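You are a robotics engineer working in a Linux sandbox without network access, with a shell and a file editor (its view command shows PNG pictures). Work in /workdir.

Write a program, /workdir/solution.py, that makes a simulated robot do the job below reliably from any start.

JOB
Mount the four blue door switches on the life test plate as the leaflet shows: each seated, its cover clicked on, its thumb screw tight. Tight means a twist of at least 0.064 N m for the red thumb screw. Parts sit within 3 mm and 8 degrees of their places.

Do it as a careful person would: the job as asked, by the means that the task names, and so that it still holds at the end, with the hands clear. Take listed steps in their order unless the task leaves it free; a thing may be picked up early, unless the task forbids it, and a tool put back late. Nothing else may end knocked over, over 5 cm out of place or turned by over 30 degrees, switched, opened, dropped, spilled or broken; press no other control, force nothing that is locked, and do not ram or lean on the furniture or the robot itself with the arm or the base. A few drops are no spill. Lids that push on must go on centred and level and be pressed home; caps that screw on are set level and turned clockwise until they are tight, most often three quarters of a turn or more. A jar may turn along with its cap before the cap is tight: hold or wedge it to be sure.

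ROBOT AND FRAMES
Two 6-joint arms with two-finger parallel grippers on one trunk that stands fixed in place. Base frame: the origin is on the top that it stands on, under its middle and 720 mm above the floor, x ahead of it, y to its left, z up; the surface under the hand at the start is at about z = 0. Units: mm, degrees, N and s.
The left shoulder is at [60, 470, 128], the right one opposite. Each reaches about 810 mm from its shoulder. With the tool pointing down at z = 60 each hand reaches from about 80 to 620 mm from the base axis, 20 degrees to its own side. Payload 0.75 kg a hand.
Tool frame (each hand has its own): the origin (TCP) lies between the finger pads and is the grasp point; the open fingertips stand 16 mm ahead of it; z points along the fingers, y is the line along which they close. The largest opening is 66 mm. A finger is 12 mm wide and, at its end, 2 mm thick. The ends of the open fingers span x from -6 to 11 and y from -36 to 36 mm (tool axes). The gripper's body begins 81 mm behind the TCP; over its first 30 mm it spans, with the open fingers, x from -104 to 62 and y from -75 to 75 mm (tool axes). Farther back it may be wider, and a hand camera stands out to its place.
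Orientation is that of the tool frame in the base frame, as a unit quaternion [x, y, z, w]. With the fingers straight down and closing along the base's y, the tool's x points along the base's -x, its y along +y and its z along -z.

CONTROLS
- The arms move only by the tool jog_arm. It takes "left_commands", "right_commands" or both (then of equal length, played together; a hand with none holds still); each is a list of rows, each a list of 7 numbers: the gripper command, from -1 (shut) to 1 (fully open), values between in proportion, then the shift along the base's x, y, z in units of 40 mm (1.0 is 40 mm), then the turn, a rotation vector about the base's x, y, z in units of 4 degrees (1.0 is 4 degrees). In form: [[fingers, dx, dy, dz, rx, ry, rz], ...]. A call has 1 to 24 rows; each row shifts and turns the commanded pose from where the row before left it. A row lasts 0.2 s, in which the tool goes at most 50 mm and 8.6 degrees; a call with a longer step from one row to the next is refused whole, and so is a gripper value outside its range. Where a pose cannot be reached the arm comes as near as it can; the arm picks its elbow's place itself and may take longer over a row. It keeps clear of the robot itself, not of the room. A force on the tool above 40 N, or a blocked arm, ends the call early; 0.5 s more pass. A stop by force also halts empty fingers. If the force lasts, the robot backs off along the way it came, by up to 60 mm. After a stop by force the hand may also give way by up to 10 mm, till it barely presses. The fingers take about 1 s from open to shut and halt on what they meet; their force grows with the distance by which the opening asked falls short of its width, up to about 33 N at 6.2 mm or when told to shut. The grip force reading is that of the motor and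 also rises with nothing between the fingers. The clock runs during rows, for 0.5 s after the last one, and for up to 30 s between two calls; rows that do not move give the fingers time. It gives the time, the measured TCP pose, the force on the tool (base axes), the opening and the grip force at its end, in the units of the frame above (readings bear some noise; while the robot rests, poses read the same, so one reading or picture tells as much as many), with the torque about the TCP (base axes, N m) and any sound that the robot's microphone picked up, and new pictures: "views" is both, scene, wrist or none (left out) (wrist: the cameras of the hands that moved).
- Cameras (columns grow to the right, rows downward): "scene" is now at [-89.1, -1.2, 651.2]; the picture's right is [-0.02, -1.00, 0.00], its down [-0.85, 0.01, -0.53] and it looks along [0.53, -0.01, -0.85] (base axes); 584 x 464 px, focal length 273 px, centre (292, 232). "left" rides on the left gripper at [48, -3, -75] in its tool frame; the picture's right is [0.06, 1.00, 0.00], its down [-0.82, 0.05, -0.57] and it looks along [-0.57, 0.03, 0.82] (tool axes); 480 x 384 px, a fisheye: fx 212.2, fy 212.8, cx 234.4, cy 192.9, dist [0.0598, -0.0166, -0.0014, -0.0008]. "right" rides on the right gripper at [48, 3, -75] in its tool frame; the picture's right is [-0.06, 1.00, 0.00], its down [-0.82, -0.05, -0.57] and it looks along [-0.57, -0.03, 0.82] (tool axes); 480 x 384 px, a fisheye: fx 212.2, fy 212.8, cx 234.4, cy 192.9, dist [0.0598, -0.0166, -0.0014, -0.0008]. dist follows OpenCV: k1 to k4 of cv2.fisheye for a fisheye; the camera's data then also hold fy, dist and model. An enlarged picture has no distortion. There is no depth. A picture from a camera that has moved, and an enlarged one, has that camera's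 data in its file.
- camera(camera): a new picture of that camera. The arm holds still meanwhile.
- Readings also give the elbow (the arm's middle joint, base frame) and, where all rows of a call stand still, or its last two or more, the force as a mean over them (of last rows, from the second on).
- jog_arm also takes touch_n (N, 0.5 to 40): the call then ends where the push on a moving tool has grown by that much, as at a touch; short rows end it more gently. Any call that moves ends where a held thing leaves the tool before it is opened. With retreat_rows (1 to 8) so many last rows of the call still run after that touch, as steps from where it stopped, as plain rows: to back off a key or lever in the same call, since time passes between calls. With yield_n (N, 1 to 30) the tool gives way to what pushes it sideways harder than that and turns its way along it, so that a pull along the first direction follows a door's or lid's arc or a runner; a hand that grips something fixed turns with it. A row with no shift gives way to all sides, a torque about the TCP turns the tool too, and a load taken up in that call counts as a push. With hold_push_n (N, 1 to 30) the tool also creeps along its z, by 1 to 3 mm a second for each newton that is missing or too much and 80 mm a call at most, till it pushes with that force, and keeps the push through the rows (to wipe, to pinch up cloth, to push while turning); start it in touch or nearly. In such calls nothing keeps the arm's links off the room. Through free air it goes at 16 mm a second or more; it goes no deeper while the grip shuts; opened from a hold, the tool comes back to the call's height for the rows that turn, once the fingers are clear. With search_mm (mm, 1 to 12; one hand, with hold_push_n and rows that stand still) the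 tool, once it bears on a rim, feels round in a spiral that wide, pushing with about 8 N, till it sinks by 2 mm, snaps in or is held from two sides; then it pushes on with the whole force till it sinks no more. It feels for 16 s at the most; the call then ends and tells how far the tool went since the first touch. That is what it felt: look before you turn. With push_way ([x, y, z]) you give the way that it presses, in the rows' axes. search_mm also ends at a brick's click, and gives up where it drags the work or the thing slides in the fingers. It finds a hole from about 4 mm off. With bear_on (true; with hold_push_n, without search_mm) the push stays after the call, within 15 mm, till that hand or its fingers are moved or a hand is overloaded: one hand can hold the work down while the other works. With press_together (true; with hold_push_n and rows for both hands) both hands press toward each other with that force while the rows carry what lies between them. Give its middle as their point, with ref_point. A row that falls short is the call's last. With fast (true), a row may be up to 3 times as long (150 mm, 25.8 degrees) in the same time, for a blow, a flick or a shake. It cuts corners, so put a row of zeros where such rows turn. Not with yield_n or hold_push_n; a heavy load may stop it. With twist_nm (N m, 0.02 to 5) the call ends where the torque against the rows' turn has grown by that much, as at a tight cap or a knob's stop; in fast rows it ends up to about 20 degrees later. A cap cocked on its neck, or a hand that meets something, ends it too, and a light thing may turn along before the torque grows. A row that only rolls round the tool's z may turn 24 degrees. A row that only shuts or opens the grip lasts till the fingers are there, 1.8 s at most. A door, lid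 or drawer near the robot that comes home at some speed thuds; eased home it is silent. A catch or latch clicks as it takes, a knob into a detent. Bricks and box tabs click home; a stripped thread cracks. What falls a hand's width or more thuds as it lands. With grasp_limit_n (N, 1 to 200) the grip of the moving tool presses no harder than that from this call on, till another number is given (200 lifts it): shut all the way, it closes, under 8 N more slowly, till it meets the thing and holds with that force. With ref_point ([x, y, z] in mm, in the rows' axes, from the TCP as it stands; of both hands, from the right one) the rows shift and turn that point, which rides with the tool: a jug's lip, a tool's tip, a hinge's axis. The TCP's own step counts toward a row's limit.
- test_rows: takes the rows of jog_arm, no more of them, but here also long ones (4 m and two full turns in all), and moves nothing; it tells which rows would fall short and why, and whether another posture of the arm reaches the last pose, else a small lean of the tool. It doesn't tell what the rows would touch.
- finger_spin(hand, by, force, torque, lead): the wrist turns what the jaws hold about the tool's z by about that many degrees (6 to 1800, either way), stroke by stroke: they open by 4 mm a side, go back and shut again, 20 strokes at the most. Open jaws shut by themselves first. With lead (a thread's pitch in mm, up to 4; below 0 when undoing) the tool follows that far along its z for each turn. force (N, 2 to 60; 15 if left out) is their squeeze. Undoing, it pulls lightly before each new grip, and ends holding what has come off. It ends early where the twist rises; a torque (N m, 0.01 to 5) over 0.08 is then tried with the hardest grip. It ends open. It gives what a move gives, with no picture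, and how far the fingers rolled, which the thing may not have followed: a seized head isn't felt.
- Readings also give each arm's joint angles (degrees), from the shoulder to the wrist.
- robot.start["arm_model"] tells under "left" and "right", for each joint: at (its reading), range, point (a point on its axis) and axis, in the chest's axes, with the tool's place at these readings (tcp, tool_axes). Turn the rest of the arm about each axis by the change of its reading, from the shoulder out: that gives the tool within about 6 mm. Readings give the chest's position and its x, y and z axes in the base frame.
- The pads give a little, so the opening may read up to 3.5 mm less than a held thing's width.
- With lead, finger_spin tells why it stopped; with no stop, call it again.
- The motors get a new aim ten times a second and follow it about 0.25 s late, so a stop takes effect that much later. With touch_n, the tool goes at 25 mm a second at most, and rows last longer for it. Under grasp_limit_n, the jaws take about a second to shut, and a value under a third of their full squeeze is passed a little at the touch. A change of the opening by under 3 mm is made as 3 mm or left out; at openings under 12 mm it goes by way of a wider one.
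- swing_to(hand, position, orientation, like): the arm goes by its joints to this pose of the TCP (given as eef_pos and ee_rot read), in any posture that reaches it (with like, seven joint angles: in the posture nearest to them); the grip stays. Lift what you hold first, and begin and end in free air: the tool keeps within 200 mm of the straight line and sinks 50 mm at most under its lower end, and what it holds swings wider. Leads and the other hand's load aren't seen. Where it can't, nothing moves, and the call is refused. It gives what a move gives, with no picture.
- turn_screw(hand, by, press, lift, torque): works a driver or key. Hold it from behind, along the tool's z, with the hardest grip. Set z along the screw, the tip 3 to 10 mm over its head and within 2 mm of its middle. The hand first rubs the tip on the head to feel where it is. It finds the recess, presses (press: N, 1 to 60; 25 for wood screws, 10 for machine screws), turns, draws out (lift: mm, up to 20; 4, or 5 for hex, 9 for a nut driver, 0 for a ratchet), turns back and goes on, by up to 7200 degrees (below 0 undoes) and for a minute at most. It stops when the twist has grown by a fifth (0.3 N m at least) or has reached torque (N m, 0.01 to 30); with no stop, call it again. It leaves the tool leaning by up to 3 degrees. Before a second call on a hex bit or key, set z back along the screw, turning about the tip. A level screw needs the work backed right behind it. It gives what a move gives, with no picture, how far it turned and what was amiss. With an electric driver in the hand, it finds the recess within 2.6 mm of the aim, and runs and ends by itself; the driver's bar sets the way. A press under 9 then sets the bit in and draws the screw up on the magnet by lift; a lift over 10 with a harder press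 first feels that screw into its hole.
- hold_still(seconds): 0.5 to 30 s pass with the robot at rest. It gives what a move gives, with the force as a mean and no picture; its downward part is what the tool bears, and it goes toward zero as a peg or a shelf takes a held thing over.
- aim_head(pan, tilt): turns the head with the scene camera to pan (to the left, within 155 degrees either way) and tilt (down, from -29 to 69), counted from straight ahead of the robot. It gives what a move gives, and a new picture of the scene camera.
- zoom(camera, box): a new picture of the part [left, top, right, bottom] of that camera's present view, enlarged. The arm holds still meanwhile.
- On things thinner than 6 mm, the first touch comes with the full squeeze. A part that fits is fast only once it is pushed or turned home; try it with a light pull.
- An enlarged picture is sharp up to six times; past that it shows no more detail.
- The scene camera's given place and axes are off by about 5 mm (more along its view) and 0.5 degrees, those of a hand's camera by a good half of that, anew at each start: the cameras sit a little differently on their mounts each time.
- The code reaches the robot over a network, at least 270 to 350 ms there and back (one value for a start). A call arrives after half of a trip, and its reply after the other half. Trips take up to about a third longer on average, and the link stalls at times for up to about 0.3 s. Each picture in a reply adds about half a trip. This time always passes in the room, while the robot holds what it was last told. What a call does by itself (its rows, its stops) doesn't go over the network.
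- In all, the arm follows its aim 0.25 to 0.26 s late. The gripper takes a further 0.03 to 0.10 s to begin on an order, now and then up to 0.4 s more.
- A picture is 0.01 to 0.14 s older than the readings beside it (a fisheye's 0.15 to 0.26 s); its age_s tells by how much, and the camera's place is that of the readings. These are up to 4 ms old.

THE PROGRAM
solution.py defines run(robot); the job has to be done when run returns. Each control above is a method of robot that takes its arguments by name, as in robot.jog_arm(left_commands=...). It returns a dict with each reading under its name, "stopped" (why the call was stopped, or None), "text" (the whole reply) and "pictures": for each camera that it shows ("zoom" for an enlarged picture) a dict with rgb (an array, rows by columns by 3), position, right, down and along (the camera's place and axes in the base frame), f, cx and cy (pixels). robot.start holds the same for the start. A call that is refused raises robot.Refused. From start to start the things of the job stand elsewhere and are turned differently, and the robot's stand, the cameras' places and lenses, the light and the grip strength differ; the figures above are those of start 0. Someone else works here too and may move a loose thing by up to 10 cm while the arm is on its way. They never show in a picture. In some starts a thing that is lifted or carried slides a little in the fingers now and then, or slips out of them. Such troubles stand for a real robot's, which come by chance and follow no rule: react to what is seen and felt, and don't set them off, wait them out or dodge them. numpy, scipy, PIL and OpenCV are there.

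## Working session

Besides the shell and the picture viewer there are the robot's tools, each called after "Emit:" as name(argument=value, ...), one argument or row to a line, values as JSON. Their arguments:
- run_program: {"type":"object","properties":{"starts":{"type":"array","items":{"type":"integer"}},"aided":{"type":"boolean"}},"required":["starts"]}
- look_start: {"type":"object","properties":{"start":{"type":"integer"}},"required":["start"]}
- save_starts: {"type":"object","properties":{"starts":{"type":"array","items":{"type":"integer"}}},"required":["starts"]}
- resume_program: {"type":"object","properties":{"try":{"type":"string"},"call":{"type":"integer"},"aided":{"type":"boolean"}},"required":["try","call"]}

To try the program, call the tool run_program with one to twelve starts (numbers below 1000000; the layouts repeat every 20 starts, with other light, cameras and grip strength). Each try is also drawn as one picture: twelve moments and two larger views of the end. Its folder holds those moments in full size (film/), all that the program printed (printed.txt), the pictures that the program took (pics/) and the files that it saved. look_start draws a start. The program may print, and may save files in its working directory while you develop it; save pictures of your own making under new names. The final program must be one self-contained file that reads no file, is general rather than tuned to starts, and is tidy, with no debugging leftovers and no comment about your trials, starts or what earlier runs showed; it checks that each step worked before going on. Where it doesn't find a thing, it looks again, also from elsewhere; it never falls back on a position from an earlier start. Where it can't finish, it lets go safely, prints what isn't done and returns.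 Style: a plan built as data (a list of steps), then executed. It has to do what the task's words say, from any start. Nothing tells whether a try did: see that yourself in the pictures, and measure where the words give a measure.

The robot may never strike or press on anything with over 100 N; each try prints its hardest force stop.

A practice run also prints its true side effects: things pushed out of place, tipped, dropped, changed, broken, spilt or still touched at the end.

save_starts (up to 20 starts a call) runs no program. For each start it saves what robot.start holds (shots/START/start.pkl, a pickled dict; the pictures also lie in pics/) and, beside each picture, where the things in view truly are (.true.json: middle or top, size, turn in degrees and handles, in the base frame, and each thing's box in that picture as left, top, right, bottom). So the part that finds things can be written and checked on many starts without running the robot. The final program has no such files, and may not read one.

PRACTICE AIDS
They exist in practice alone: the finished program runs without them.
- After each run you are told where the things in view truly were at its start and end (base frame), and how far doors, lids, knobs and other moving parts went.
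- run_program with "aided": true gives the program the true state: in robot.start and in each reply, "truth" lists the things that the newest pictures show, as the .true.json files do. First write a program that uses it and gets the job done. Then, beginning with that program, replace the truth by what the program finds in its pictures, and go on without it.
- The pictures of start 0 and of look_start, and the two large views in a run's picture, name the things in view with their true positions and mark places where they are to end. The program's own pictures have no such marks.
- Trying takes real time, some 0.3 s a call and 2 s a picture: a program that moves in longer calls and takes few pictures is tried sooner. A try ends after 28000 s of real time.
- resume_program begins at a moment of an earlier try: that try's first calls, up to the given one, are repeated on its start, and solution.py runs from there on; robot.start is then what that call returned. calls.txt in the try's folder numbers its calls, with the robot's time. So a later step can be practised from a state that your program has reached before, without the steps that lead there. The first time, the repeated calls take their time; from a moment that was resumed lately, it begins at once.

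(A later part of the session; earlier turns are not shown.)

```bash
cd /workdir && cp snap/pass039/h_job.py src/h_job.py && ls runs/041_start79 | head -20; grep -n "" runs/041_start79/dev.txt | tail -90 | cut -c1-230
```

```text
calls.pkl
calls.txt
ck0000.pkl
ck0006.pkl
ck0021.pkl
ck0040.pkl
ck0063.pkl
ck0092.pkl
ck0111.pkl
ck0136.pkl
ck0161.pkl
ck0184.pkl
ck0213.pkl
ck0228.pkl
ck0258.pkl
ck0286.pkl
ck0338.pkl
ck0406.pkl
ck0442.pkl
ck0504.pkl
694: 661 1240.2       glide z86.0 err [ 0.4  1.5 -0.9] F [-0.3 -0.5  1.3] open 37.4
695: 662 1241.5       glide z86.0 err [-0.2  1.0 -0.2] F [-2.4  2.9 -0.7] open 37.4
696: 663 1243.0       opening 0 -> 18.1 moved [-0.2 -0.4  0.9] F [-3.3  4.6 -0.2] grip 33.2
697: 664 1244.8     said jog_arm ['stopped in row 5 (left hand): the held thing left the tool; the commanded pose is now the measured one']
698: 664 1244.8       glide z122.0 err [-0.8 -0.4 -7.5] F [-0.2 -0.5 -1.0] open 0.0
699: 664 1244.8 TROUBLE put in the screw at RL : the part slipped out of the left hand
700: 664 1244.8 recover
701: 665 1245.9       anchor left moved [-0.2  0.3 -0.0] [ 0.1  0.1 -0.0] F [-0.2 -0.5 -1.0] [-0.6  0.2 -1.4]
702: 666 1247.1       anchor right moved [0.0 0.0 0.0] [0.0 0.0 0.0] F [-0.1  0.3  0.7] [0.0 0.1 0.3]
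703: 669 1255.7       anchor left moved [-0.3  0.2  0.1] [0.0 0.1 0.1] F [ 0.1 -0.1 -1.3] [-0.1 -0.4 -1.1]
704: 669 1255.7     travel left 2 to [256.8 469.2 221.8] err [-0.3  0.2 -0.9] 8.6s
705: 669 1255.7 ===== 14 put in the screw at RL cpu 69
706: 676 1255.7 survey 1.5s missing [0, 1, 0] sc(189,42,9|90) sc(388,53,9|88) fixtures 9
707: 676 1255.7   suspects screw [(37, -27, 50)]
708: 678 1267.8       anchor left moved [ 0.6 -0.8 -0.2] [-0.1 -0.0  0.3] F [-2.2  3.0 -1.0] [-2.3  3.1 -0.4]
709: 678 1267.8     travel left 1 to [341.9  22.4 111.4] err [-1.2 -0.7  1.4] 12.1s
710: 679 1267.8   seek sc(332,23,62|1) q0.43 (0.48 0.16 0.18 0.09 0.08 0.42 0.51 0.51 0.50 0.43 0.41 0.49 0.34 0.37 0.48 0.49 0.28 0.44 0.45 0.42 0.42 0.51 0.42 0.29 0.42 0.40 0.52 0.50 0.51 0.39 0.38 0.49 0.40 0.40 0.51 0.51 0.42
711: 679 1267.8   choose 1 l sc(332,23) p0 o37 t8 q[ 57  31  72   6  71 -52]->M(334,23) t9 c0.3 0.2s
712: 681 1276.4       anchor left moved [-0.2 -0.0  0.3] [-0.0 -0.0 -0.4] F [ 2.2 -3.3 -0.2] [ 2.7 -2.8 -0.1]
713: 681 1276.4     travel left 1 to [333.0  27.7 130.7] err [-0.5 -0.1  0.4] 8.6s
714: 682 1276.4   inspect sc(334,26,61|0) q0.54 (0.49 0.48 0.16 0.15 0.00 0.00 0.38 0.65 0.65 0.31 0.63 0.65 0.47 0.65 0.53 0.33 0.51 0.49 0.63 0.46 0.36 0.49 0.35 0.32 0.54 0.33 0.64 0.63 0.64 0.30 0.65 0.65 0.63 0.64 0.65 0.46 0
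715: 682 1276.4   choose 1 l sc(334,26) p0 o37 t10 q[ 55  31  73  10  71 -69]->M(334,23) t10 c-2.6 0.2s
716: 683 1281.2       glide z112.9 err [ 0.5 -0.2  0.9] F [ 0.0 -1.0  0.9] open 36.5
717: 684 1283.2       glide z97.2 err [ 0.2 -0.3  1.2] F [0.9 0.3 1.6] open 36.5
718: 685 1285.0       glide z88.4 err [0.9 1.0 0.7] F [ 0.2 -1.2  1.2] open 36.5
719: 686 1286.5       glide z85.4 err [-0.5 -0.3 -0.1] F [-1.0  0.6  0.4] open 36.5
720: 687 1288.0       opening 0 -> 18.3 moved [ 1.2 -0.1 -1.2] F [ 0.2 -0.7  2.6] grip 33.4
721: 688 1290.0     said jog_arm ['stopped in row 6 (left hand): the held thing left the tool; the commanded pose is now the measured one']
722: 688 1290.0       glide z121.4 err [ 1.2  0.6 -4.0] F [ 0.7  0.1 -2.3] open 0.0
723: 688 1290.0 TROUBLE put in the screw at RL : the part slipped out of the left hand
724: 688 1290.0 recover
725: 689 1291.2       anchor left moved [-0.3  0.3 -0.1] [ 0.1  0.1 -0.0] F [ 0.7  0.1 -2.3] [-1.3  0.4 -0.6]
726: 690 1292.3       anchor right moved [0.0 0.0 0.0] [0.0 0.0 0.0] F [0.0 0.1 0.3] [0.7 0.0 0.3]
727: 692 1298.4       anchor left moved [-0.4  0.1 -0.1] [0.0 0.1 0.0] F [ 1.1 -0.3 -0.1] [-1.0 -1.1  0.3]
728: 692 1298.4     travel left 2 to [257.0 469.9 223.8] err [-0.1  0.9  1.1] 6.1s
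729: 692 1298.4 ===== 14 put in the screw at RL cpu 76
730: 699 1298.4 survey 1.8s missing [0, 1, 0] sc(189,42,9|90) sc(388,53,9|88) fixtures 9
731: 699 1298.4   suspects screw [(37, -27, 50)]
732: 701 1310.7       anchor left moved [ 0.6 -1.0 -2.5] [-0.2 -0.2  0.1] F [-1.7  3.7 -1.1] [ 1.0 -1.7  0.8]
733: 701 1310.7     travel left 1 to [341.0  18.0 111.5] err [-2.1 -5.1  1.5] 12.3s
734: 702 1310.7   seek sc(333,24,56|1) q0.50 (0.52 0.19 0.18 0.09 0.09 0.61 0.58 0.56 0.58 0.59 0.43 0.49 0.37 0.32 0.37 0.38 0.59 0.50 0.33 0.38 0.38 0.47 0.42 0.51 0.30 0.56 0.58 0.56 0.54 0.55 0.37 0.60 0.40 0.40 0.42 0.38 0.58
735: 702 1310.7   choose 1 None 0.0s
736: 704 1316.8       anchor left moved [0.2 0.1 1.1] [-0.1  0.0 -0.2] F [-0.6 -0.4 -0.2] [-0.3  0.3 -1.1]
737: 704 1316.8     travel left 1 to [333.7  24.4 137.6] err [-0.2  0.1  0.7] 6.1s
738: 705 1316.8   inspect sc(332,24,62|2) q0.48 (0.52 0.52 0.11 0.14 0.55 0.56 0.59 0.53 0.38 0.66 0.56 0.37 0.54 0.33 0.52 0.32 0.40 0.39 0.40 0.32 0.41 0.40 0.33 0.31 0.52 0.54 0.52 0.56 0.30 0.54 0.51 0.42 0.53 0.33 0.52 0.58 0
739: 705 1316.8   choose 1 None 0.0s
740: 705 1316.8 PUSH at [ 26.1 -25.5  62.5] ('right', array([ 70.1, -40.5,  43.0]), array([-57.9, -40.5,  43.0]), 'tilt 11', array([ 54.0,  40.0,  55.0,   8.0,  76.0, -36.0])) 2.3s
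741: 707 1328.0       anchor left moved [ 0.8  0.9 -0.1] [ 0.0 -0.2  0.3] F [-0.1 -0.4  0.5] [0.3 0.6 0.9]
742: 707 1328.0     travel left 2 to [257.3 468.9 223.3] err [ 0.2 -0.1  0.6] 11.2s
743: 709 1334.1       anchor right moved [1.2 1.9 0.9] [ 0.2 -0.2 -0.1] F [-3.3 -3.6 -1.1] [-2.2 -4.7 -0.2]
744: 709 1334.1     travel right 1 to [374.2  10.6  93.2] err [-2.2  2.3  2.1] 6.1s
745: 710 1335.5       glide z91.2 err [ 0.3 -0.8 -0.9] F [-1.3 -1.3 -0.2] open 4.0
746: 711 1337.1       glide z83.2 err [-0.3 -1.5 -1.4] F [0.8 0.6 0.1] open 4.0
747: 712 1338.7       glide z75.2 err [-0.1 -1.0  1.0] F [-0.1  0.4  1.1] open 4.0
748: 713 1340.4       glide z67.2 err [ 0.1 -0.7  1.3] F [0.2 0.5 0.8] open 4.0
749: 714 1342.1       glide z59.2 err [-0.0 -1.1  0.3] F [ 0.1 -0.8  1.3] open 4.0
750: 715 1343.8       glide z59.2 err [-0.1 -0.3  0.6] F [ 2.3  3.8 -0.3] open 4.0
751: 716 1345.3       glide z59.2 err [0.2 0.7 0.4] F [2.5 3.4 0.3] open 4.0
752: 717 1347.1       glide z59.2 err [ 3.9 -1.0  1.3] F [3.5 3.5 1.0] open 3.8
753: 718 1349.0       glide z59.2 err [ 6.8 -3.8  1.1] F [3.7 2.3 0.8] open 4.0
754: 719 1350.2       anchor right moved [-0.9  0.2 -0.0] [0.0 0.2 0.0] F [3.7 2.3 0.8] [ 1.0  1.0 -0.3]
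755: 720 1352.9       glide z96.2 err [ 0.1 -1.3  0.4] F [-0.2  0.2  0.5] open 4.0
756: 720 1352.9 TROUBLE put in the screw at RL : no screw could be taken as it lay
757: 720 1352.9 recover
758: 721 1354.1       anchor left moved [-0.3  0.8 -0.2] [ 0.0  0.0 -0.0] F [0.3 0.6 0.9] [-1.1  1.0 -0.1]
759: 722 1355.2       anchor right moved [0.3 0.4 1.7] [ 0.1 -0.1  0.1] F [-0.2  0.2  0.5] [0.9 0.6 0.5]
760: 723 1357.5       glide z142.3 err [ 0.7 -0.4 -0.6] F [ 0.0 -0.4 -0.8] open 4.0
761: 725 1363.6       anchor right moved [-0.3 -0.2  0.4] [-0.0 -0.1  0.0] F [ 0.3 -0.1 -0.8] [-0.3  0.6  0.6]
762: 725 1363.6     travel right 2 to [ 257.4 -470.5  220.9] err [1.1 0.1 0.8] 6.1s
763: 725 1363.6 ===== 14 put in the screw at RL cpu 85
764: 732 1363.6 survey 1.6s missing [0, 0, 0] sc(329,23,62|2) sc(189,42,9|90) sc(388,53,9|88) fixtures 9
765: 732 1363.6   choose 1 l sc(329,23) p0 o37 t7 q[  57   39   59    6   87 -135]->M(334,23) t9 c0.3 0.2s
766: 735 1378.4       anchor left moved [ 0.2 -0.4 -0.0] [-0.1  0.0 -0.2] F [-3.1  4.0 -1.2] [-1.5  1.0 -0.1]
767: 735 1378.4     travel left 1 to [331.6  20.5 131.4] err [-2.4 -2.6  0.9] 14.8s
768: 736 1378.4   inspect sc(336,23,62|1) q0.57 (0.57 0.54 0.08 0.10 0.00) moved [ 6.7 -0.4 -0.2] [ -1.0   0.4 174.7] 0.3s low 43.9
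769: 736 1378.4   choose 1 l sc(336,23) p0 o37 t11 q[  55   43   52    9   93 -136]->M(334,23) t9 c-2.4 0.2s
770: 737 1381.1       glide z113.2 err [-0.0  1.1  2.7] F [-3.5  4.7  0.1] open 37.0
771: 738 1383.1       glide z97.6 err [-0.1  0.4 -1.5] F [ 2.9 -4.5  0.2] open 37.0
772: 739 1384.8       glide z88.8 err [0.2 0.1 0.9] F [ 3.9 -4.5 -0.1] open 37.0
773: 740 1386.2       glide z85.8 err [-0.1  0.9 -0.3] F [ 1.9 -2.2  0.6] open 37.0
774: 741 1387.5       opening 0 -> 17.8 moved [-1.1 -0.7  0.0] F [-0.2  1.5  0.8] grip 33.0
775: 742 1389.3     said jog_arm ['stopped in row 5 (left hand): the held thing left the tool; the commanded pose is now the measured one']
776: 742 1389.3       glide z121.8 err [ -1.6   0.5 -10.4] F [-0.1  0.0 -0.6] open 0.0
777: 742 1389.3 TROUBLE put in the screw at RL : the part slipped out of the left hand
778: 742 1389.3 recover
779: 743 1390.4       anchor left moved [-0.1  0.1 -0.3] [-0.0  0.0 -0.0] F [-0.1  0.0 -0.6] [ 0.8 -1.0 -0.2]
780: 744 1391.5       anchor right moved [-0.5 -0.2 -1.2] [ 0.0 -0.0 -0.1] F [-0.3  0.6  0.6] [-0.3 -0.3 -0.6]
781: 747 1400.2       anchor left moved [0.5 0.2 0.1] [ 0.0 -0.2  0.1] F [ 0.5  0.1 -1.3] [0.0 1.6 0.3]
782: 747 1400.2     travel left 2 to [256.8 470.3 222.5] err [-0.3  1.3 -0.3] 8.7s
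783: 747 1400.2 END cpu 88 ['put in the screw at RL']
```

```bash
cd /workdir && cat dev/hooks.py dev/spies.py
```

```text
"""development wrapper: logs, overlays, checkpoints around the real program"""
import glob as _g, os, pickle, sys, time, io, traceback
_SRC=os.environ.get('SRC') or globals().get('_SRC','/workdir/src')
for _f in sorted(_g.glob(_SRC+'/[a-y]_*.py')): exec(compile(open(_f).read(),_f,'exec'))
np.set_printoptions(precision=1,suppress=True,linewidth=220,floatmode='fixed')
LOG=[None]; CUR=dict(robot=None,pic=None,n=0,fit=None,job=None)
def log(*a):
    if LOG[0] is None: LOG[0]=open('dev.txt','w',buffering=1)
    r=CUR['robot']; print('%4d %6.1f'%(r.n if r else 0,r.clock if r else 0),*a,file=LOG[0])
class Logged:
    def __init__(s,robot,n=0): s._r=robot; s.n=n; s.clock=0; s.start=robot.start; s.Refused=robot.Refused; s.f=open('calls.pkl','wb')
    def __getattr__(s,name):
        def call(**kw):
            try: r=getattr(s._r,name)(**kw)
            except s.Refused as e:
                log('REFUSED',name,e); raise
            s.n+=1; s.clock=r.get('clock',s.clock)
            if s.clock>CUR.get('cap',1e9): log('CAP'); raise Stop()
            pickle.dump(dict(n=s.n,call=name,kw=kw,r={k:v for k,v in r.items() if k!='pictures'}),s.f); s.f.flush()
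            extra=[l for l in r['text'].split('\n') if l and not l.startswith(('left_','right_','chest','head pan','clock','left joints allow','right joints allow'))]
            if name not in('zoom','camera','aim_head') and (extra or r['stopped']): log('    said',name,extra)
            return r
        return call
def tw(T): return np.r_[T[:3,3],rotvec(T)]
def draw(pic,body,frame,screens=(),img=None):
    im=np.ascontiguousarray(pic.rgb[...,::-1]) if img is None else img
    t=Trace(pic,body,frame,screens)
    if len(t.index)<2: return im
    t.match(frame,1.5*t.tolerance)
    for p,g,o,s,l in zip(t.pixels,t.tangent,t.offset,t.strength,t.body.length[t.index]):
        c=(0,255,0) if abs(o)<t.tolerance and s>.25 else (0,255,255) if s>.25 and abs(o)<2*t.tolerance else (255,0,255)
        h=g*min(l*t.scale*.25,2.5)
        cv2.line(im,tuple(((p-h)*16).astype(int)),tuple(((p+h)*16).astype(int)),c,1,cv2.LINE_AA,4)
    return im
def show(name,pic,items,screens=()):
    im=pic.rgb[...,::-1].copy()
    for b,f in items: im=draw(pic,b,f,[s for s in list(screens)+list(items) if s[1] is not f],img=im)
    cv2.imwrite('o%04d_%s.jpg'%(CUR['robot'].n,name),im,[cv2.IMWRITE_JPEG_QUALITY,88])
# ---- checkpoints
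def _named():
    d={n:globals()[n] for n in 'SWITCH COVER SCREW PLATE HOLDER CARRIER LEAFLET POLE ARM_BASE'.split()}
    for k in KINDS:
        d[k.name+'.body']=k.body
        for i,p in enumerate(k.pinches): d['%s.p%d'%(k.name,i)]=p
    d['robot']=CUR['robot']; return d
def dump(obj,path):
    ids={id(v):k for k,v in _named().items()}
    class P(pickle.Pickler):
        def persistent_id(s,o): return ids.get(id(o)) if o is not None else None
    with open(path,'wb') as f: P(f).dump(obj)
def load(path):
    d=_named()
    class U(pickle.Unpickler):
        def persistent_load(s,k): return d[k]
        def find_class(s,m,n): return globals()[n] if m in('hooks','__main__') else super().find_class(m,n)
    return U(open(path,'rb')).load()
def wrap(owner,name):
    def deco(fn):
        orig=globals()[name] if owner is None else getattr(owner,name)
        new=lambda *a,**k:fn(orig,*a,**k)
        if owner is None: globals()[name]=new
        else: setattr(owner,name,new)
    return deco
def desc(m):
    if not m: return str(m)
    return '%s %s(%d,%d) p%d o%d t%d q%s->%s(%d,%d) t%d c%.1f'%(m.arm.side[0],m.part.kind.name[:2],*m.part.middle[:2],m.pinch is not m.part.kind.pinches[0],m.opening,tilt(m.tool),m.arm.solve(m.tool).round().astype(int),'M' if m.mounts else 'S',*apply(m.goal,m.part.kind.body.middle)[:2],tilt(m.goal@m.grasp),m.cost)
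def pdesc(p): return '%s(%d,%d,%d|%d)'%(p.kind.name[:2],*p.middle,angle_between(p.frame[:3,2],UP))
def force(a): return np.array(a.reply[a.side+'_contact_force'])
exec(open('/workdir/dev/spies.py').read())
class Stop(BaseException): pass
def dev_run(robot,resume=None,steps=None,then=None,cap=2300,drops=0,attempts=None):
    robot=CUR['robot']=Logged(robot); done=set()
    if resume:
        robot.n,names,job=load(resume); done={s for s in PLAN if s.name in names}
    else: job=Job(robot)
    CUR.update(job=job,done=done,steps=steps,cap=cap)
    if attempts: globals()['ATTEMPTS']=attempts
    if drops:
        rng=np.random.default_rng(int(os.getcwd().split('start')[-1])); CUR['drops']={}
        for k in KINDS:
            for st in rng.choice(list(STATIONS),drops,replace=False):
                CUR['drops'][k.name,str(st)]=(0,0,28) if rng.random()<.35 else (int(rng.uniform(-35,45)),int(rng.uniform(-45,45)),int(rng.uniform(40,55)))
        log(CUR['drops'])
    try:
        if then: return then(job)
        left=carry_out(job,done)
        log('END cpu %.0f'%time.process_time(),[s.name for s in left][:1]); print('not done: '+left[0].name if left else 'all done','at',robot.clock,'calls',robot.n)
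    except Stop: print('stopped at',robot.clock,'after',len(done),'steps')
    except BaseException:
        log(traceback.format_exc()); raise
FITS=[]
def keep(name,pic,arm,kind,*x):
    dump(((cv2.imencode('.png',pic.rgb)[1],pic.f,pic.centre,pic.frame),arm.pose,arm.opening,kind.name,*x),'k%04d_%s.pkl'%(CUR['robot'].n,name))
@wrap(Arm,'look')
def _(o,a,*x,**k):
    CUR['pic']=p=o(a,*x,**k); FITS.clear(); return p
@wrap(None,'fit')
def _(o,pic,body,*x,**k):
    f=o(pic,body,*x,**k); FITS.append((body,f)); return f
def bestq(body): 
    fs=[f for b,f in FITS if b is body]
    return best(fs) if fs else Fit(np.eye(4))
@wrap(None,'attempt')
def _(o,job,name,action,*args):
    names=[s.name for s in PLAN]
    if name in names:
        index=names.index(name)
        if CUR.get('steps') and index>=CUR['steps']: raise Stop()
        dump((CUR['robot'].n,{s.name for s in CUR['done']},job),'ck%04d.pkl'%CUR['robot'].n)
        log('=====',index,name,'cpu %.0f'%time.process_time())
    def act(job,*args):
        try: action(job,*args)
        except (Trouble,job.robot.Refused) as e:
            log('TROUBLE',name,':',e); raise
    return o(job,name,act,*args)
@wrap(Bench,'pictures')
def _(o,b):
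    CUR['scene']=r=o(b); return r
@wrap(Bench,'survey')
def _(o,b):
    t=time.process_time(); o(b)
    log('survey %.1fs'%(time.process_time()-t),'missing',[b.missing(k) for k in KINDS],' '.join(map(pdesc,b.loose)),'fixtures',len(b.fixtures))
    show('survey',CUR['scene'][1],[t for t in b.things() if t[0] not in(POLE,ARM_BASE,LEAFLET)])
    for p in [b.last,*(x[0] for x in b.outsets.values())]: p._blurred={}; [p.__dict__.pop(k,None) for k in ('stuff','shade')]
    dump((b,[(p.rgb,p.f,p.centre,p.frame) for p in CUR['scene']]),'sv%04d.pkl'%CUR['robot'].n)
@wrap(Arm,'calibrate')
def _(o,a,seen,known):
    q=FITS[-1][1].quality; show('cal',CUR['pic'],[(PLATE,seen)],[a.fingers]); o(a,seen,known)
    log('  cal q%.2f'%q,'miss',tw(inv(known)@seen),'read',a.read.round().astype(int),'offsets',a.offsets)
@wrap(Arm,'measure_mount')
def _(o,a):
    q=o(a); log('  mount q%.2f'%q,tw(a.mount@inv(a.stated_mount))); return q
@wrap(Job,'choose')
def _(o,j,parts,home):
    t=time.process_time(); m=o(j,parts,home); log('  choose',len(parts),desc(m),'%.1fs'%(time.process_time()-t)); return m
@wrap(Job,'look_at')
def _(o,j,a,kind,place,part=None):
    t=time.process_time(); f=o(j,a,kind,place,part); p=Part(kind,f.frame)
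    keep('inspect' if part else 'seek',CUR['pic'],a,kind,part.frame if part else shift(*place),j.bench.things(part))
    log('  inspect' if part else '  seek',pdesc(p),'q%.2f'%f.quality,'('+' '.join('%.2f'%f.quality for b,f in FITS)+')','moved',p.middle-place,rotvec(f.frame@inv(part.frame)) if part else '','%.1fs'%(time.process_time()-t),'low %.1f'%kind.lowest(f.frame))
    show('inspect' if part else 'seek',CUR['pic'],[(kind.body,f.frame)],[a.fingers,*near(j.bench.things(part),p.middle,60)])
    return f
@wrap(None,'likely_places')
def _(o,pic,kind,known):
    r=o(pic,kind,known)
    if pic.f!=1200 and CUR['job']:
        log('  look around',kind.name,[tuple(p[:2].astype(int).tolist()) for p in r]); im=pic.rgb[...,::-1].copy()
        for i,p in enumerate(r): cv2.putText(im,str(i),tuple(pic.project(p).astype(int).tolist()),0,.5,(255,0,255),1)
        cv2.imwrite('o%04d_around.jpg'%CUR['robot'].n,im); dump(((pic.rgb,pic.f,pic.centre,pic.frame),kind.name,known,CUR['job'].bench),'la%04d.pkl'%CUR['robot'].n)
    return r
@wrap(Job,'measure_grasp')
def _(o,j,m,pic=None):
    g=m.grasp; FITS.clear()
    try: return o(j,m,pic)
    finally:
        pic=pic or CUR['pic']; keep('hand',pic,m.arm,m.part.kind,g)
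        c=apply(inv(g),m.pinch.centre); c2=apply(inv(m.grasp),m.pinch.centre)
        log('  in hand open %.1f'%m.arm.opening,'q',' '.join('%.2f'%f.quality for b,f in FITS),'change',c2-c,rotvec(inv(m.grasp)@g),'centre',c2,'origin moved %.1f'%gap(inv(g),inv(m.grasp))[0],'z %.0f'%m.part.frame[2,3])
        show('hand',pic,[(m.part.kind.body,m.arm.pose@inv(m.grasp))],[m.arm.fingers])
@wrap(Job,'sight')
def _(o,j,a,station,others=()):
    try: return o(j,a,station,others)
    finally:
        f=bestq(PLATE); at=shift(y=STATIONS[station],z=30)
        log('  sight q%.2f'%f.quality,tw(inv(j.bench.plate@at)@f.frame@at),'q',a.read.round().astype(int))
        show('sight',CUR['pic'],[(PLATE,f.frame)],[a.fingers,*((p.kind.body,p.frame) for p in [*j.bench.mounted.values(),*others])])
@wrap(Job,'sits')
def _(o,j,a,station,part):
    ok=o(j,a,station,part)
    f=bestq(part.kind.body); home=j.bench.home(part.kind,station); seen=j.bench.plate@inv(bestq(PLATE).frame)@f.frame
    log('  check q%.2f'%f.quality,inv(home)[:3,:3]@(apply(seen,part.kind.body.middle)-part.middle),rotvec(inv(home)@seen) if part.kind is not SCREW else '%.1f'%angle_between(seen[:3,2],UP),'' if ok else 'DOUBT')
    show('check',CUR['pic'],[(part.kind.body,f.frame)],[a.fingers]); return ok
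@wrap(Arm,'glide')
def _(o,a,goal,*x,**k):
    try: o(a,goal,*x,**k)
    finally: log('      glide z%.1f'%goal[2,3],'err',apply(a.pose,TIP)-apply(goal,TIP),'F',force(a),'open',a.opening)
@wrap(Arm,'travel')
def _(o,a,postures):
    t=CUR['robot'].clock
    try: o(a,postures)
    finally: log('    travel',a.side,len(postures),'to',a.pose[:3,3],'err',a.pose[:3,3]-a.tool(postures[-1])[:3,3],'%.1fs'%(CUR['robot'].clock-t))
@wrap(Arm,'anchor')
def _(o,a,aim=None):
    p=a.pose; f=force(a); o(a,aim); log('      anchor',a.side,'moved',tw(a.pose)[:3]-p[:3,3],rotvec(a.pose@inv(p)),'F',f,force(a))
@wrap(Arm,'set_opening')
def _(o,a,w,**k):
    p=a.pose; o(a,w,**k); log('      opening',w,'->',a.opening,'moved',a.pose[:3,3]-p[:3,3],'F',force(a),'grip',a.reply[a.side+'_grasp_force'])
@wrap(Arm,'push_down')
def _(o,a,f,rows,**k):
    p=a.pose; o(a,f,rows,**k); log('    push',f,k,'moved',a.pose[:3,3]-p[:3,3],'clicked',a.clicked)
@wrap(Arm,'roll')
def _(o,a,*x,**k):
    p=a.pose; r=a.rolled
    try: o(a,*x,**k)
    finally: log('    roll %.0f -> %.0f'%(r,a.rolled),'moved',a.pose[:3,3]-p[:3,3],'M',a.reply[a.side+'_moment'][2],'F',force(a),'open',a.opening)
@wrap(Job,'lower')
def _(o,j,m,home):
    h=o(j,m,home); log('  lowered to',tw(inv(home)@m.arm.pose@inv(m.grasp))); return h
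@wrap(Job,'recover')
def _(o,j):
    log('recover'); o(j)
@wrap(Job,'put_in')
def _(o,j,m,station):
    drops=CUR.get('drops'); key=(m.part.kind.name,station)
    if drops and key in drops and j.fits(m,m.part.kind.alike(j.bench.home(m.part.kind,station))):
        dx,dy,dz=drops.pop(key); a=m.arm
        j.go(a,shift(dx,dy,dz)@m.goal@m.grasp); log('FORCED DROP',key,(dx,dy,dz))
        a.set_opening(a.opening+16); a.grip=1.0; a.play([a.aim]*3); raise Trouble('dropped on purpose')
    return o(j,m,station)
@wrap(None,'plan_push')
def _(o,arms,place,plate,things,tried):
    t=time.process_time(); r=o(arms,place,plate,things,tried)
    log('PUSH at',apply(inv(plate),place),r and (r[0].side,apply(inv(plate)@r[1][4],TIP),apply(inv(plate)@r[1][-1],TIP),'tilt %d'%tilt(r[1][0]),r[0].solve(r[1][0]).round()),'%.1fs'%(time.process_time()-t)); return r
@wrap(Bench,'newcomers')
def _(o,b,kind):
    r=o(b,kind)
    if b.missing(kind) and sys._getframe(2).f_code.co_filename.endswith('h_job.py'): log('  suspects',kind.name,[tuple(apply(inv(b.plate),p).round().astype(int).tolist()) for p in r])
    return r
```

```bash
cd /workdir && cat src/c_models.py src/e_arm.py
```

```text
# ---------------------------------------------------------------- the things of the job
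# A switch, a cover and a station have their origin under the plunger and x toward the screw hole.
# A screw has its origin at the tip and z toward the head. Fixtures have theirs on the bench.

HOLE = 27.5     # from the plunger to the screw hole
STATIONS = {"RR": -78, "RL": -26, "FR": 26, "FL": 78}   # along the plate's y
X, Y, Z = np.eye(3)


@dataclass
class Pinch:
    """Two opposite faces by which a part can be held."""
    centre: tuple
    axis: np.ndarray
    width: float
    depth: float    # how far the fingertips should reach past the centre,
    least: float    # and how far they must


@dataclass(eq=False)
class Kind:
    """One of the three kinds of parts."""
    name: str
    body: Body
    colour: int
    leans: dict         # turns from upright in which it may rest, and how unlikely and unhandy each is
    righted: tuple      # the handiest of those, and turns from which it falls into that by itself
    pinches: list       # it is mounted by the first
    home: np.ndarray    # its pose at a station
    most_tilt: float    # of the hand that mounts it
    blind: tuple        # the side from which a camera sees little of it, and what it costs to hold it so
    sure: float         # the quality of a fit from close by that needs no second thought,
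    plausible: float    # and the least that is believed
    spins: tuple = (0,)     # turns about its z that leave it the same

    def resting(self, lean, step=15):
        """Its poses on the bench with its middle over the origin, at every step of a full turn."""
        frame = pose(rot(lean)) @ shift(*-self.body.middle)
        return np.array([shift(z=-self.lowest(frame)) @ turn(z=yaw) @ frame for yaw in range(0, 360, step)])

    @cached_property
    def tumbled(self):
        """Poses with its middle at the origin, turned every which way."""
        turns = Rotation.random(1200 if len(self.spins) == 1 else 300, random_state=0).as_matrix()
        return np.array([pose(rotation) for rotation in turns]) @ shift(*-self.body.middle)

    def lowest(self, frame):
        return apply(frame, self.body.corners)[:, 2].min()

    def settled(self, frame):
        """The pose turned about its middle into the nearest way of resting, and set on the bench."""
        frame = self.alike(frame)[0]
        up = max((frame[:3, :3] @ rot(lean)[2] for lean in self.leans), key=lambda up: up[2])
        frame = turned_about(frame, least_turn(up, UP), apply(frame, self.body.middle))
        return shift(z=-self.lowest(frame)) @ frame

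    def alike(self, frame):
        """All the poses that look the same as this one."""
        if len(self.spins) > 1:
            frame = frame @ turn(z=np.degrees(np.arctan2(frame[2, 1], frame[2, 0])))
        return np.array([frame @ turn(z=spin) for spin in self.spins])


@dataclass(eq=False)
class Part:
    kind: Kind
    frame: np.ndarray
    laid: tuple = ()    # the poses in which it has been laid down

    @property
    def middle(self):
        return apply(self.frame, self.kind.body.middle)

    def overlaps(self, other, eye):
        """Whether it shows to an eye largely in the same place as another part."""
        rays = unit(apply(self.frame, self.kind.body.points[::4]) - eye)
        return np.isfinite(range_to([(other.kind.body, other.frame)], eye, rays)).mean() > 0.3


def make_switch():
    tab = np.vstack([[[-8.25, -8.5], [-8.25, 8.5]], arc(27.3, 0, 8.5, -90, 180, 11)])
    return Body([(box(-6.8, 5.35, -6.65, 6.65, 0, 23.8), BLUE),
                 (box(5.35, 8.7, -6.65, 6.65, 8.2, 23.8), BLUE),
                 (box(8.7, 16.4, -6.65, 6.65, 5.8, 23.8), BLUE),
                 (prism(tab, 23.8, 26), MIRROR),
                 (box(-7.25, 13.4, -7.15, 7.15, 26, 27), BLUE),
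                 (lathe(0, 0, (2.7, 27), (2.7, 38.1), count=16), DARK)],
                [at_height(arc(HOLE, 0, 3.45, count=14), 26)])


def make_cover():
    rear = np.vstack([arc(-6.4, 6.5, 4.5, 90, 90, 6), arc(-6.4, -6.5, 4.5, 180, 90, 6), [[14, -11], [14, 11]]])
    front = np.vstack([[[14, -11], [14, 11]], arc(27.25, 0, 11, -90, 180, 13)])
    hollow = np.vstack([[[-7.5, 7.4], [-7.5, -7.4]], arc(27.3, 0, 7.4, -90, 180, 9)])
    underside = [at_height(hollow, 0), at_height(arc(0, 0, 4.9, count=14), 3.9), at_height(arc(27.4, 0, 3.5, count=12), 2.8)]
    return Body([(prism(rear, 0, 5.45), GREY),
                 (prism(front, 0, 7.1), GREY),
                 (lathe(0, 0, (9.3, 5.45), (10.7, 9.4), (5.2, 14.7)), GREY),
                 (lathe(0, 0, (5, 14.7), (5, 18.5), count=20), GREY)],
                [at_height(arc(27.4, 0, 5, count=18), 7.1), *(ring[::-1] for ring in underside)])


def make_screw():
    return Body([(lathe(0, 0, (1.8, 0), (1.8, 10.5), count=12), STEEL),
                 (lathe(0, 0, (7, 10.5), (7, 12.2)), STEEL),
                 (lathe(0, 0, (4.5, 12.2), (4.5, 24.6), count=16), STEEL),
                 (lathe(0, 0, (9.1, 24.6), (9.95, 25.4), (9.95, 35.8), (9.1, 36.6), count=32), RED)])


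def make_plate():
    solids, rings = [(box(-33.6, 53, -111.2, 111.2, 0, 11.7), STEEL)], []
    solids += [(lathe(x, y, (4.1, 11.7), (4.1, 15.9), count=12), DARK) for x in (-25.1, 44.8) for y in (-103, 103)]
    for y in STATIONS.values():
        loops = [at_height([[x0, y - w], [x1, y - w], [x1, y + w], [x0, y + w]], z) for x0, x1, w, z in (
            (-11.7, 20.75, 11.9, 11.7), (-11.7, 20.75, 11.9, 27.8), (-8.8, 18.6, 8.65, 27.8),
            (-7.3, 17.1, 7.15, 26.3), (-7.3, 17.1, 7.15, 11.7))]
        solids += [(np.vstack([loop[[k, (k + 1) % 4]] for loop in loops]), GREEN) for k in range(4)]
        solids += [(box(5.9, 17.1, y - 7.15, y + 7.15, 11.7, 19.7), GREEN),
                   (lathe(HOLE, y, (5.15, 11.7), (5.15, 38.2), count=16), MIRROR)]
        rings.append(at_height(arc(HOLE, y, 3.25, count=12), 38.2))
    return Body(solids, rings, spacing=2)


def make_fingers(opening):
    """The ends of both fingers, in the tool frame."""
    wedge = np.vstack([box(-1.7, 8.4, 0, 1.6, 16, 16), box(-16.2, 15.7, 3.95, 20.5, -24, -24)])[::2] + [0, opening / 2, 0]
    return Body([(wedge * [1, side, 1], DARK) for side in (1, -1)])


SWITCH = Kind("switch", make_switch(), BLUE,
              leans={(0, 29, 0): 0, (0, 0, 0): 0.01, (85, 0, 0): 0.05, (-85, 0, 0): 0.05, (0, 159, 0): 0.12},
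              righted=((0, 29, 0), (0, 70, 0)),
              pinches=[Pinch((6, 0, 24.9), Y, 17, 7.7, 2.5), Pinch((13.8, 0, 24.9), X, 44.1, 7, 4)],
              home=shift(0.2, 0, 14.3), most_tilt=21, blind=((0.47, 0, 0.88), 8), sure=0.68, plausible=0.35)
COVER = Kind("cover", make_cover(), GREY,
             leans={(0, 0, 0): 0, (121, 3, 0): 0.04, (-121, 3, 0): 0.04, (0, 161, 0): 0.04},
             righted=((0, 0, 0), (35, 0, 0), (-35, 0, 0), (0, 62, 0)),
             pinches=[Pinch((9, 0, 5), Y, 22, 3.8, 0), Pinch((13.7, 0, 5), X, 49.2, 6, 0)],
             home=shift(0.2, 0, 37.8), most_tilt=11, blind=(Z, 0), sure=0.7, plausible=0.45)
SCREW = Kind("screw", make_screw(), RED,
             leans={(0, -90, 0): 0, (0, 180, 0): 0.05}, righted=((0, -90, 0), (0, -120, 0)),
             pinches=[Pinch((0, 0, 30.6), Y, 20, 5, 1.5), Pinch((0, 0, 18.3), Z, 36.6, 5, 3)],
             home=shift(HOLE + 0.3, 0, 37.5), most_tilt=61, blind=(Z, 50), sure=0.6, plausible=0.33, spins=tuple(range(0, 360, 15)))
KINDS = (SWITCH, SCREW, COVER)  # the easiest to see first

PLATE = make_plate()
HOLDER = Body([(box(-16, 16, -80, 80, 0, 16), DARK)], spacing=3)
CARRIER = Body([(box(-25, 25, -88, 88, 0, 16), DARK)], spacing=3)
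LEAFLET = Body([(np.vstack([box(0, 153, -210, 210, 0, 0), box(153, 153, -210, 210, 265, 265)]), STEEL)], spacing=10)
POLE = Body([(lathe(0, 0, (53, 0), (53, 8)), DARK), (box(-32, 30, -37, 37, 0, 70), DARK),
             (np.vstack([lathe(0, 0, (20, 60)), lathe(-70, 0, (20, 360))]), DARK)], spacing=10)
FLOOR = (Body([(box(-500, 1000, -1000, 1000, -100, 0), ANY)], spacing=500), np.eye(4))
ARM_BASE = Body([(lathe(0, 0, (110, 0), (110, 20)), DARK), (lathe(0, 0, (75, 0), (75, 150)), DARK)], spacing=10)


# ---------------------------------------------------------------- the arms

UPPER_ARM, FOREARM, HAND, ELBOW_BEND = 305.94, 300.0, 199.7, 11.31
SAG = np.array([0, 0.215, 0.17, 0.95, 0.62, 0])             # how far a joint sags, degrees for each N m of weight
FRICTION = np.array([0.29, 0.145, 0.25, 0.12, 0.12, 0.27])  # how far it trails its aim, degrees
LOAD_FRICTION = np.array([0, 0.093, 0.093, 0.2, 0.2, 0])    # and how much farther for each N m
ERROR_SPREAD = np.array([1.5, 0.8, 0.8, 3, 2, 2.5, 6, 6, 6, 0.7, 0.7, 0.7, 0.5, 0.5, 0.5, 0.3, 0.3, 0.3])
STOPS = np.array([[-174, -103, 3, -174, -104, -174],        # the ends of the joints' ranges;
                  [76.7, 69, 177, 174, 125, 174]])          # farther in, the first would take the arm into the trunk
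BENCH_MIDDLE = np.array([280.0, 50, 0])
DOWN = turn(y=180)


class Trouble(Exception):
    """A step did not work out; the scene has to be looked at anew."""


class Tight(Trouble):
    """A turn of the wrist met more twist than it was allowed to."""


class Linkage:
    """Kinematics of one arm."""

    def __init__(self, side):
        self.sign = 1 if side == "right" else -1
        self.shoulder = np.array([60.0, -470 * self.sign, 128])

    def links(self, joints):
        """The frames at the shoulder, the elbow, the wrist and the tool."""
        a, b, c, d, e, f = joints
        shoulder = shift(*self.shoulder) @ turn(z=self.sign * a)
        elbow = shoulder @ turn(y=b + ELBOW_BEND) @ shift(z=UPPER_ARM) @ turn(y=c - ELBOW_BEND)
        wrist = elbow @ shift(z=FOREARM) @ turn(z=self.sign * d) @ turn(y=e)
        return shoulder, elbow, wrist, wrist @ turn(z=self.sign * f) @ shift(z=HAND)

    def tool(self, joints):
        return self.links(joints)[3]

    def solve(self, tools):
        """Joint angles for a tool pose, or for an array of them."""
        x, y, z = np.moveaxis(tools[..., :3, 3] - HAND * tools[..., :3, 2] - self.shoulder, -1, 0)
        heading, out = np.arctan2(y, x), np.hypot(x, y)
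        bend = np.arccos(np.clip((out ** 2 + z ** 2 - UPPER_ARM ** 2 - FOREARM ** 2) / (2 * UPPER_ARM * FOREARM), -1, 1))
        lean = np.arctan2(out, z) - np.arctan2(FOREARM * np.sin(bend), UPPER_ARM + FOREARM * np.cos(bend))
        cos_h, sin_h, cos_p, sin_p = np.cos(heading), np.sin(heading), np.cos(lean + bend), np.sin(lean + bend)
        forearm = np.stack([cos_h * cos_p, sin_h * cos_p, -sin_p, -sin_h, cos_h, 0 * x, cos_h * sin_p, sin_h * sin_p, cos_p], -1)
        rest = forearm.reshape(*np.shape(x), 3, 3) @ tools[..., :3, :3]
        angles = [self.sign * heading, lean, bend, self.sign * np.arctan2(rest[..., 1, 2], rest[..., 0, 2]),
                  np.arccos(np.clip(rest[..., 2, 2], -1, 1)), self.sign * np.arctan2(rest[..., 2, 1], -rest[..., 2, 0])]
        return np.degrees(np.stack(angles, -1)) + [0, -ELBOW_BEND, ELBOW_BEND, 0, 0, 0]

    def jacobian(self, joints, point):
        """Shift of a point that rides with the tool (mm) and turn of the tool (degrees), per degree of each joint."""
        shoulder, elbow, wrist, _ = self.links(joints)
        hinges = ((shoulder, 2, self.sign), (shoulder, 1, 1), (elbow, 1, 1), (elbow, 2, self.sign), (wrist, 1, 1), (wrist, 2, self.sign))
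        axes = np.array([sign * frame[:3, axis] for frame, axis, sign in hinges])
        levers = np.array([point - frame[:3, 3] for frame, _, _ in hinges])
        return np.c_[np.radians(np.cross(axes, levers)), axes].T

    def lag(self, joints):
        """How far the motors must aim ahead of the joints against the arm's weight, and against friction."""
        shoulder, elbow, wrist, tool = (frame[:3, 3] for frame in self.links(joints))
        torque = np.zeros(6)
        for weight, point, count in ((5.9, (shoulder + elbow) / 2, 2), (6.9, (elbow + wrist) / 2, 4), (6.4, 0.58 * wrist + 0.42 * tool, 6)):
            torque[:count] -= weight * np.degrees(self.jacobian(joints, point)[2, :count]) / 1000
        return -SAG * torque, FRICTION + LOAD_FRICTION * np.abs(torque)


class Arm:
    """One arm, moved by its joints. Poses are true ones: the readings corrected by what the hand camera has shown."""

    def __init__(self, robot, side):
        self.robot, self.side, self.linkage = robot, side, Linkage(side)
        self.lens, self.grip, self.holding, self.clicked = robot.start["pictures"][side], 1.0, False, False
        self.take(robot.start)
        self.aim = self.read
        self.stated_mount = inv(self.linkage.tool(self.read)) @ camera_pose(self.lens)
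        self.measured_mount = self.stated_mount
        self.sightings = []
        self.adopt(np.zeros(18))

    def take(self, reply):
        self.reply = reply
        rotation = Rotation.from_quat(reply[self.side + "_ee_rot"]).as_matrix()
        self.read = self.linkage.solve(pose(rotation, reply[self.side + "_eef_pos"]))
        self.opening = reply[self.side + "_opening"]
        self.clicked |= any(line.startswith("heard") and "snap" in line for line in reply.get("text", "").splitlines())
        held, self.holding = self.holding, self.grip < -0.9 and self.opening > 5
        if held and self.grip < -0.9 and not self.holding:
            raise Trouble(f"the part slipped out of the {self.side} hand")

    def adopt(self, errors):
        """Take these as the errors of the joints' readings, of the arm's stand and of its camera's mount."""
        self.errors, self.offsets = errors, errors[:6]
        self.base = shift(*BENCH_MIDDLE) @ twist(errors[6:12]) @ shift(*-BENCH_MIDDLE)
        self.mount = twist(errors[12:]) @ self.measured_mount

    def calibrate(self, seen, known):
        """Refit the errors with one more sighting of a fixture whose pose is known."""
        self.sightings.append((self.read, inv(self.pose @ self.mount) @ seen @ inv(known)))

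        def misses(errors):
            self.adopt(errors)
            rows = [errors / ERROR_SPREAD]
            for read, view in self.sightings:
                tool = self.tool(read)
                error, spot = tool @ self.mount @ view, apply(tool, (0, 0, 50))
                rows.append(np.r_[(apply(error, spot) - spot) / 0.4, rotvec(error) / 0.2])
            return np.concatenate(rows)

        self.adopt(least_squares(misses, self.errors, method="lm", x_scale=ERROR_SPREAD, xtol=1e-4, ftol=1e-4).x)

    def tool(self, read):
        return self.base @ self.linkage.tool(read + self.offsets)

    def solve(self, tools):
        """The readings at which the tool has these poses."""
        return self.linkage.solve(inv(self.base) @ tools) - self.offsets

    @property
    def pose(self):
        return self.tool(self.read)

    @property
    def fingers(self):
        return make_fingers(self.opening), self.pose

    def between(self, start, end, mm=36.0, degrees=7.5):
        """Joint angles at even steps from start to end, each short enough for a row."""
        count = 1
        while True:
            steps = [start + (end - start) * k / count for k in range(count + 1)]
            tools = [self.linkage.tool(step) for step in steps]
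            excess = max(np.max(np.array(gap(a, b)) / (mm, degrees)) for a, b in zip(tools, tools[1:]))
            if excess <= 1 and np.abs(end - start).max() < 1.5 * degrees * count:
                return steps[1:]
            count = max(count + 1, int(count * excess))

    def rows(self, aims):
        tools = [self.linkage.tool(aim) for aim in [self.aim, *aims]]
        shifts = np.diff(np.round([tool[:3, 3] for tool in tools], 1), axis=0)    # the robot rounds shifts to 0.1 mm
        return [[self.grip, *(step / 40).tolist(), *(rotvec(b[:3, :3] @ a[:3, :3].T) / 4).tolist()]
                for step, a, b in zip(shifts, tools, tools[1:])]

    def play(self, aims, **options):
        """Send the motors through these aims, a row each."""
        for first in range(0, len(aims), 24):
            batch = aims[first:first + 24]
            self.take(self.robot.jog_arm(**{self.side + "_commands": self.rows(batch)}, **options))
            self.aim = batch[-1]
            if self.reply["stopped"] or "out of reach" in self.reply["text"]:
                reason = self.reply["stopped"] or "out of reach"
                self.anchor()
                raise (Tight if "torque" in reason else Trouble)(f"the {self.side} arm was held up ({reason})")

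    def anchor(self, aim=None):
        """Give the motors their aim outright, as rows add up small errors; without one they stop pushing."""
        self.aim = self.aim_for(self.read, 0) if aim is None else aim
        tool = self.linkage.tool(self.aim)
        self.take(self.robot.swing_to(hand=self.side, position=tool[:3, 3].round(1).tolist(),
                                      orientation=Rotation.from_matrix(tool[:3, :3]).as_quat().tolist(),
                                      like=list(self.reply[self.side + "_joint angles"])))

    def aim_for(self, wanted, way):
        """Where the motors must aim for the joints to come to rest at wanted, turning that way (-1 to 1)."""
        sag, friction = self.linkage.lag(wanted)
        return np.clip(wanted + sag + way * friction, *STOPS)

    def travel(self, postures):
        """Go through postures in free air, with a short halt at each."""
        aims, start = [self.aim], self.read
        for wanted in postures:
            aims += self.between(aims[-1], self.aim_for(wanted, np.clip((wanted - start) / 0.2, -1, 1)))
            aims.append(aims[-1])
            start = wanted
        self.play(aims[1:-1])
        self.anchor(self.aim)

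    def glide(self, goal, mm=5.0):
        """Go to a near pose in a straight line, taking up the joints' friction at once."""
        distance, angle = gap(self.pose, goal)
        count = int(max(distance / mm, angle / (0.6 * mm))) + 1
        path = self.solve(np.array([blend(self.pose, goal, k / count) for k in range(count + 1)]))
        way = np.clip((path[-1] - path[0]) / 0.2, -1, 1)
        aims = [self.aim_for(wanted, way * (1 if k else 0.8)) for k, wanted in enumerate(path)]
        self.play(self.between(self.aim, aims[0]) + aims[1:])

    def settle(self, goal, point, within=0.8, height=1.5, tries=6):
        """Glide to a pose till a point of the tool frame lies that near to its place, sideways and in height."""
        for _ in range(tries):
            self.glide(goal)
            miss = apply(self.pose, point) - apply(goal, point)
            if norm(miss[:2]) < within and abs(miss[2]) < height:
                break

    def set_opening(self, opening):
        self.grip = float(np.clip(opening / 33 - 1, -1, 1))
        self.play([self.aim])

    def push_down(self, force, rows, **options):
        """Press straight down with a force while so many rows stand still."""
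        commands = {self.side + "_commands": [[self.grip, 0, 0, 0, 0, 0, 0]] * rows}
        self.take(self.robot.jog_arm(**commands, hold_push_n=force, push_way=[0, 0, -1], **options))
        self.anchor()

    @property
    def rolled(self):
        """How far the wrist is turned clockwise, as the hand sees it."""
        return self.linkage.sign * self.read[5]

    def roll(self, angle, step, **options):
        """Turn the wrist to this angle, by so many degrees a row."""
        change = self.linkage.sign * angle - self.aim[5]
        self.play([self.aim + np.eye(6)[5] * part for part in np.linspace(0, change, int(abs(change) / step) + 2)[1:]], **options)

    def look(self, points, least=30):
        """An enlarged picture of the hand camera that takes in these points."""
        local = apply(inv(self.pose @ self.mount), points)
        local[:, 2] = np.maximum(local[:, 2], 0.4 * norm(local, axis=1))
        matrix = np.array([[self.lens["f"], 0, self.lens["cx"]], [0, self.lens["fy"], self.lens["cy"]], [0, 0, 1]])
        pixels = cv2.fisheye.distortPoints((local[:, :2] / local[:, 2:])[None], matrix, np.array(self.lens["dist"], float))[0]
        half = np.clip(np.ptp(pixels, axis=0).max() / 2, least, 130)
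        middle = np.clip((pixels.min(0) + pixels.max(0)) / 2, half + 20, np.array(self.lens["rgb"].shape[1::-1]) - half - 20)
        data = self.robot.zoom(camera=self.side, box=np.r_[middle - half, middle + half].round().astype(int).tolist())["pictures"]["zoom"]
        self.read = self.linkage.solve(camera_pose(data) @ inv(self.stated_mount))
        return Picture.of(data, self.pose @ self.mount)

    def measure_mount(self):
        """Find where the camera truly sits by the fingertips in its picture."""
        fingers, frame = self.fingers
        picture = self.look(apply(frame, box(-5, 15, -48, 48, -15, 25)))
        _, pixels, _ = search(picture, fingers, [frame], 10)[0]
        middle = apply(frame, fingers.middle)
        guess = shift(*picture.frame[:3, :2] @ pixels / picture.scale(middle)) @ frame
        found = fit(picture, fingers, guess, sigma=(5, 5, 5, 0.15, 0.15, 0.15))
        if found.quality > 0.4:
            self.measured_mount = inv(found.frame) @ picture.frame
            self.adopt(self.errors)
        return found.quality
```

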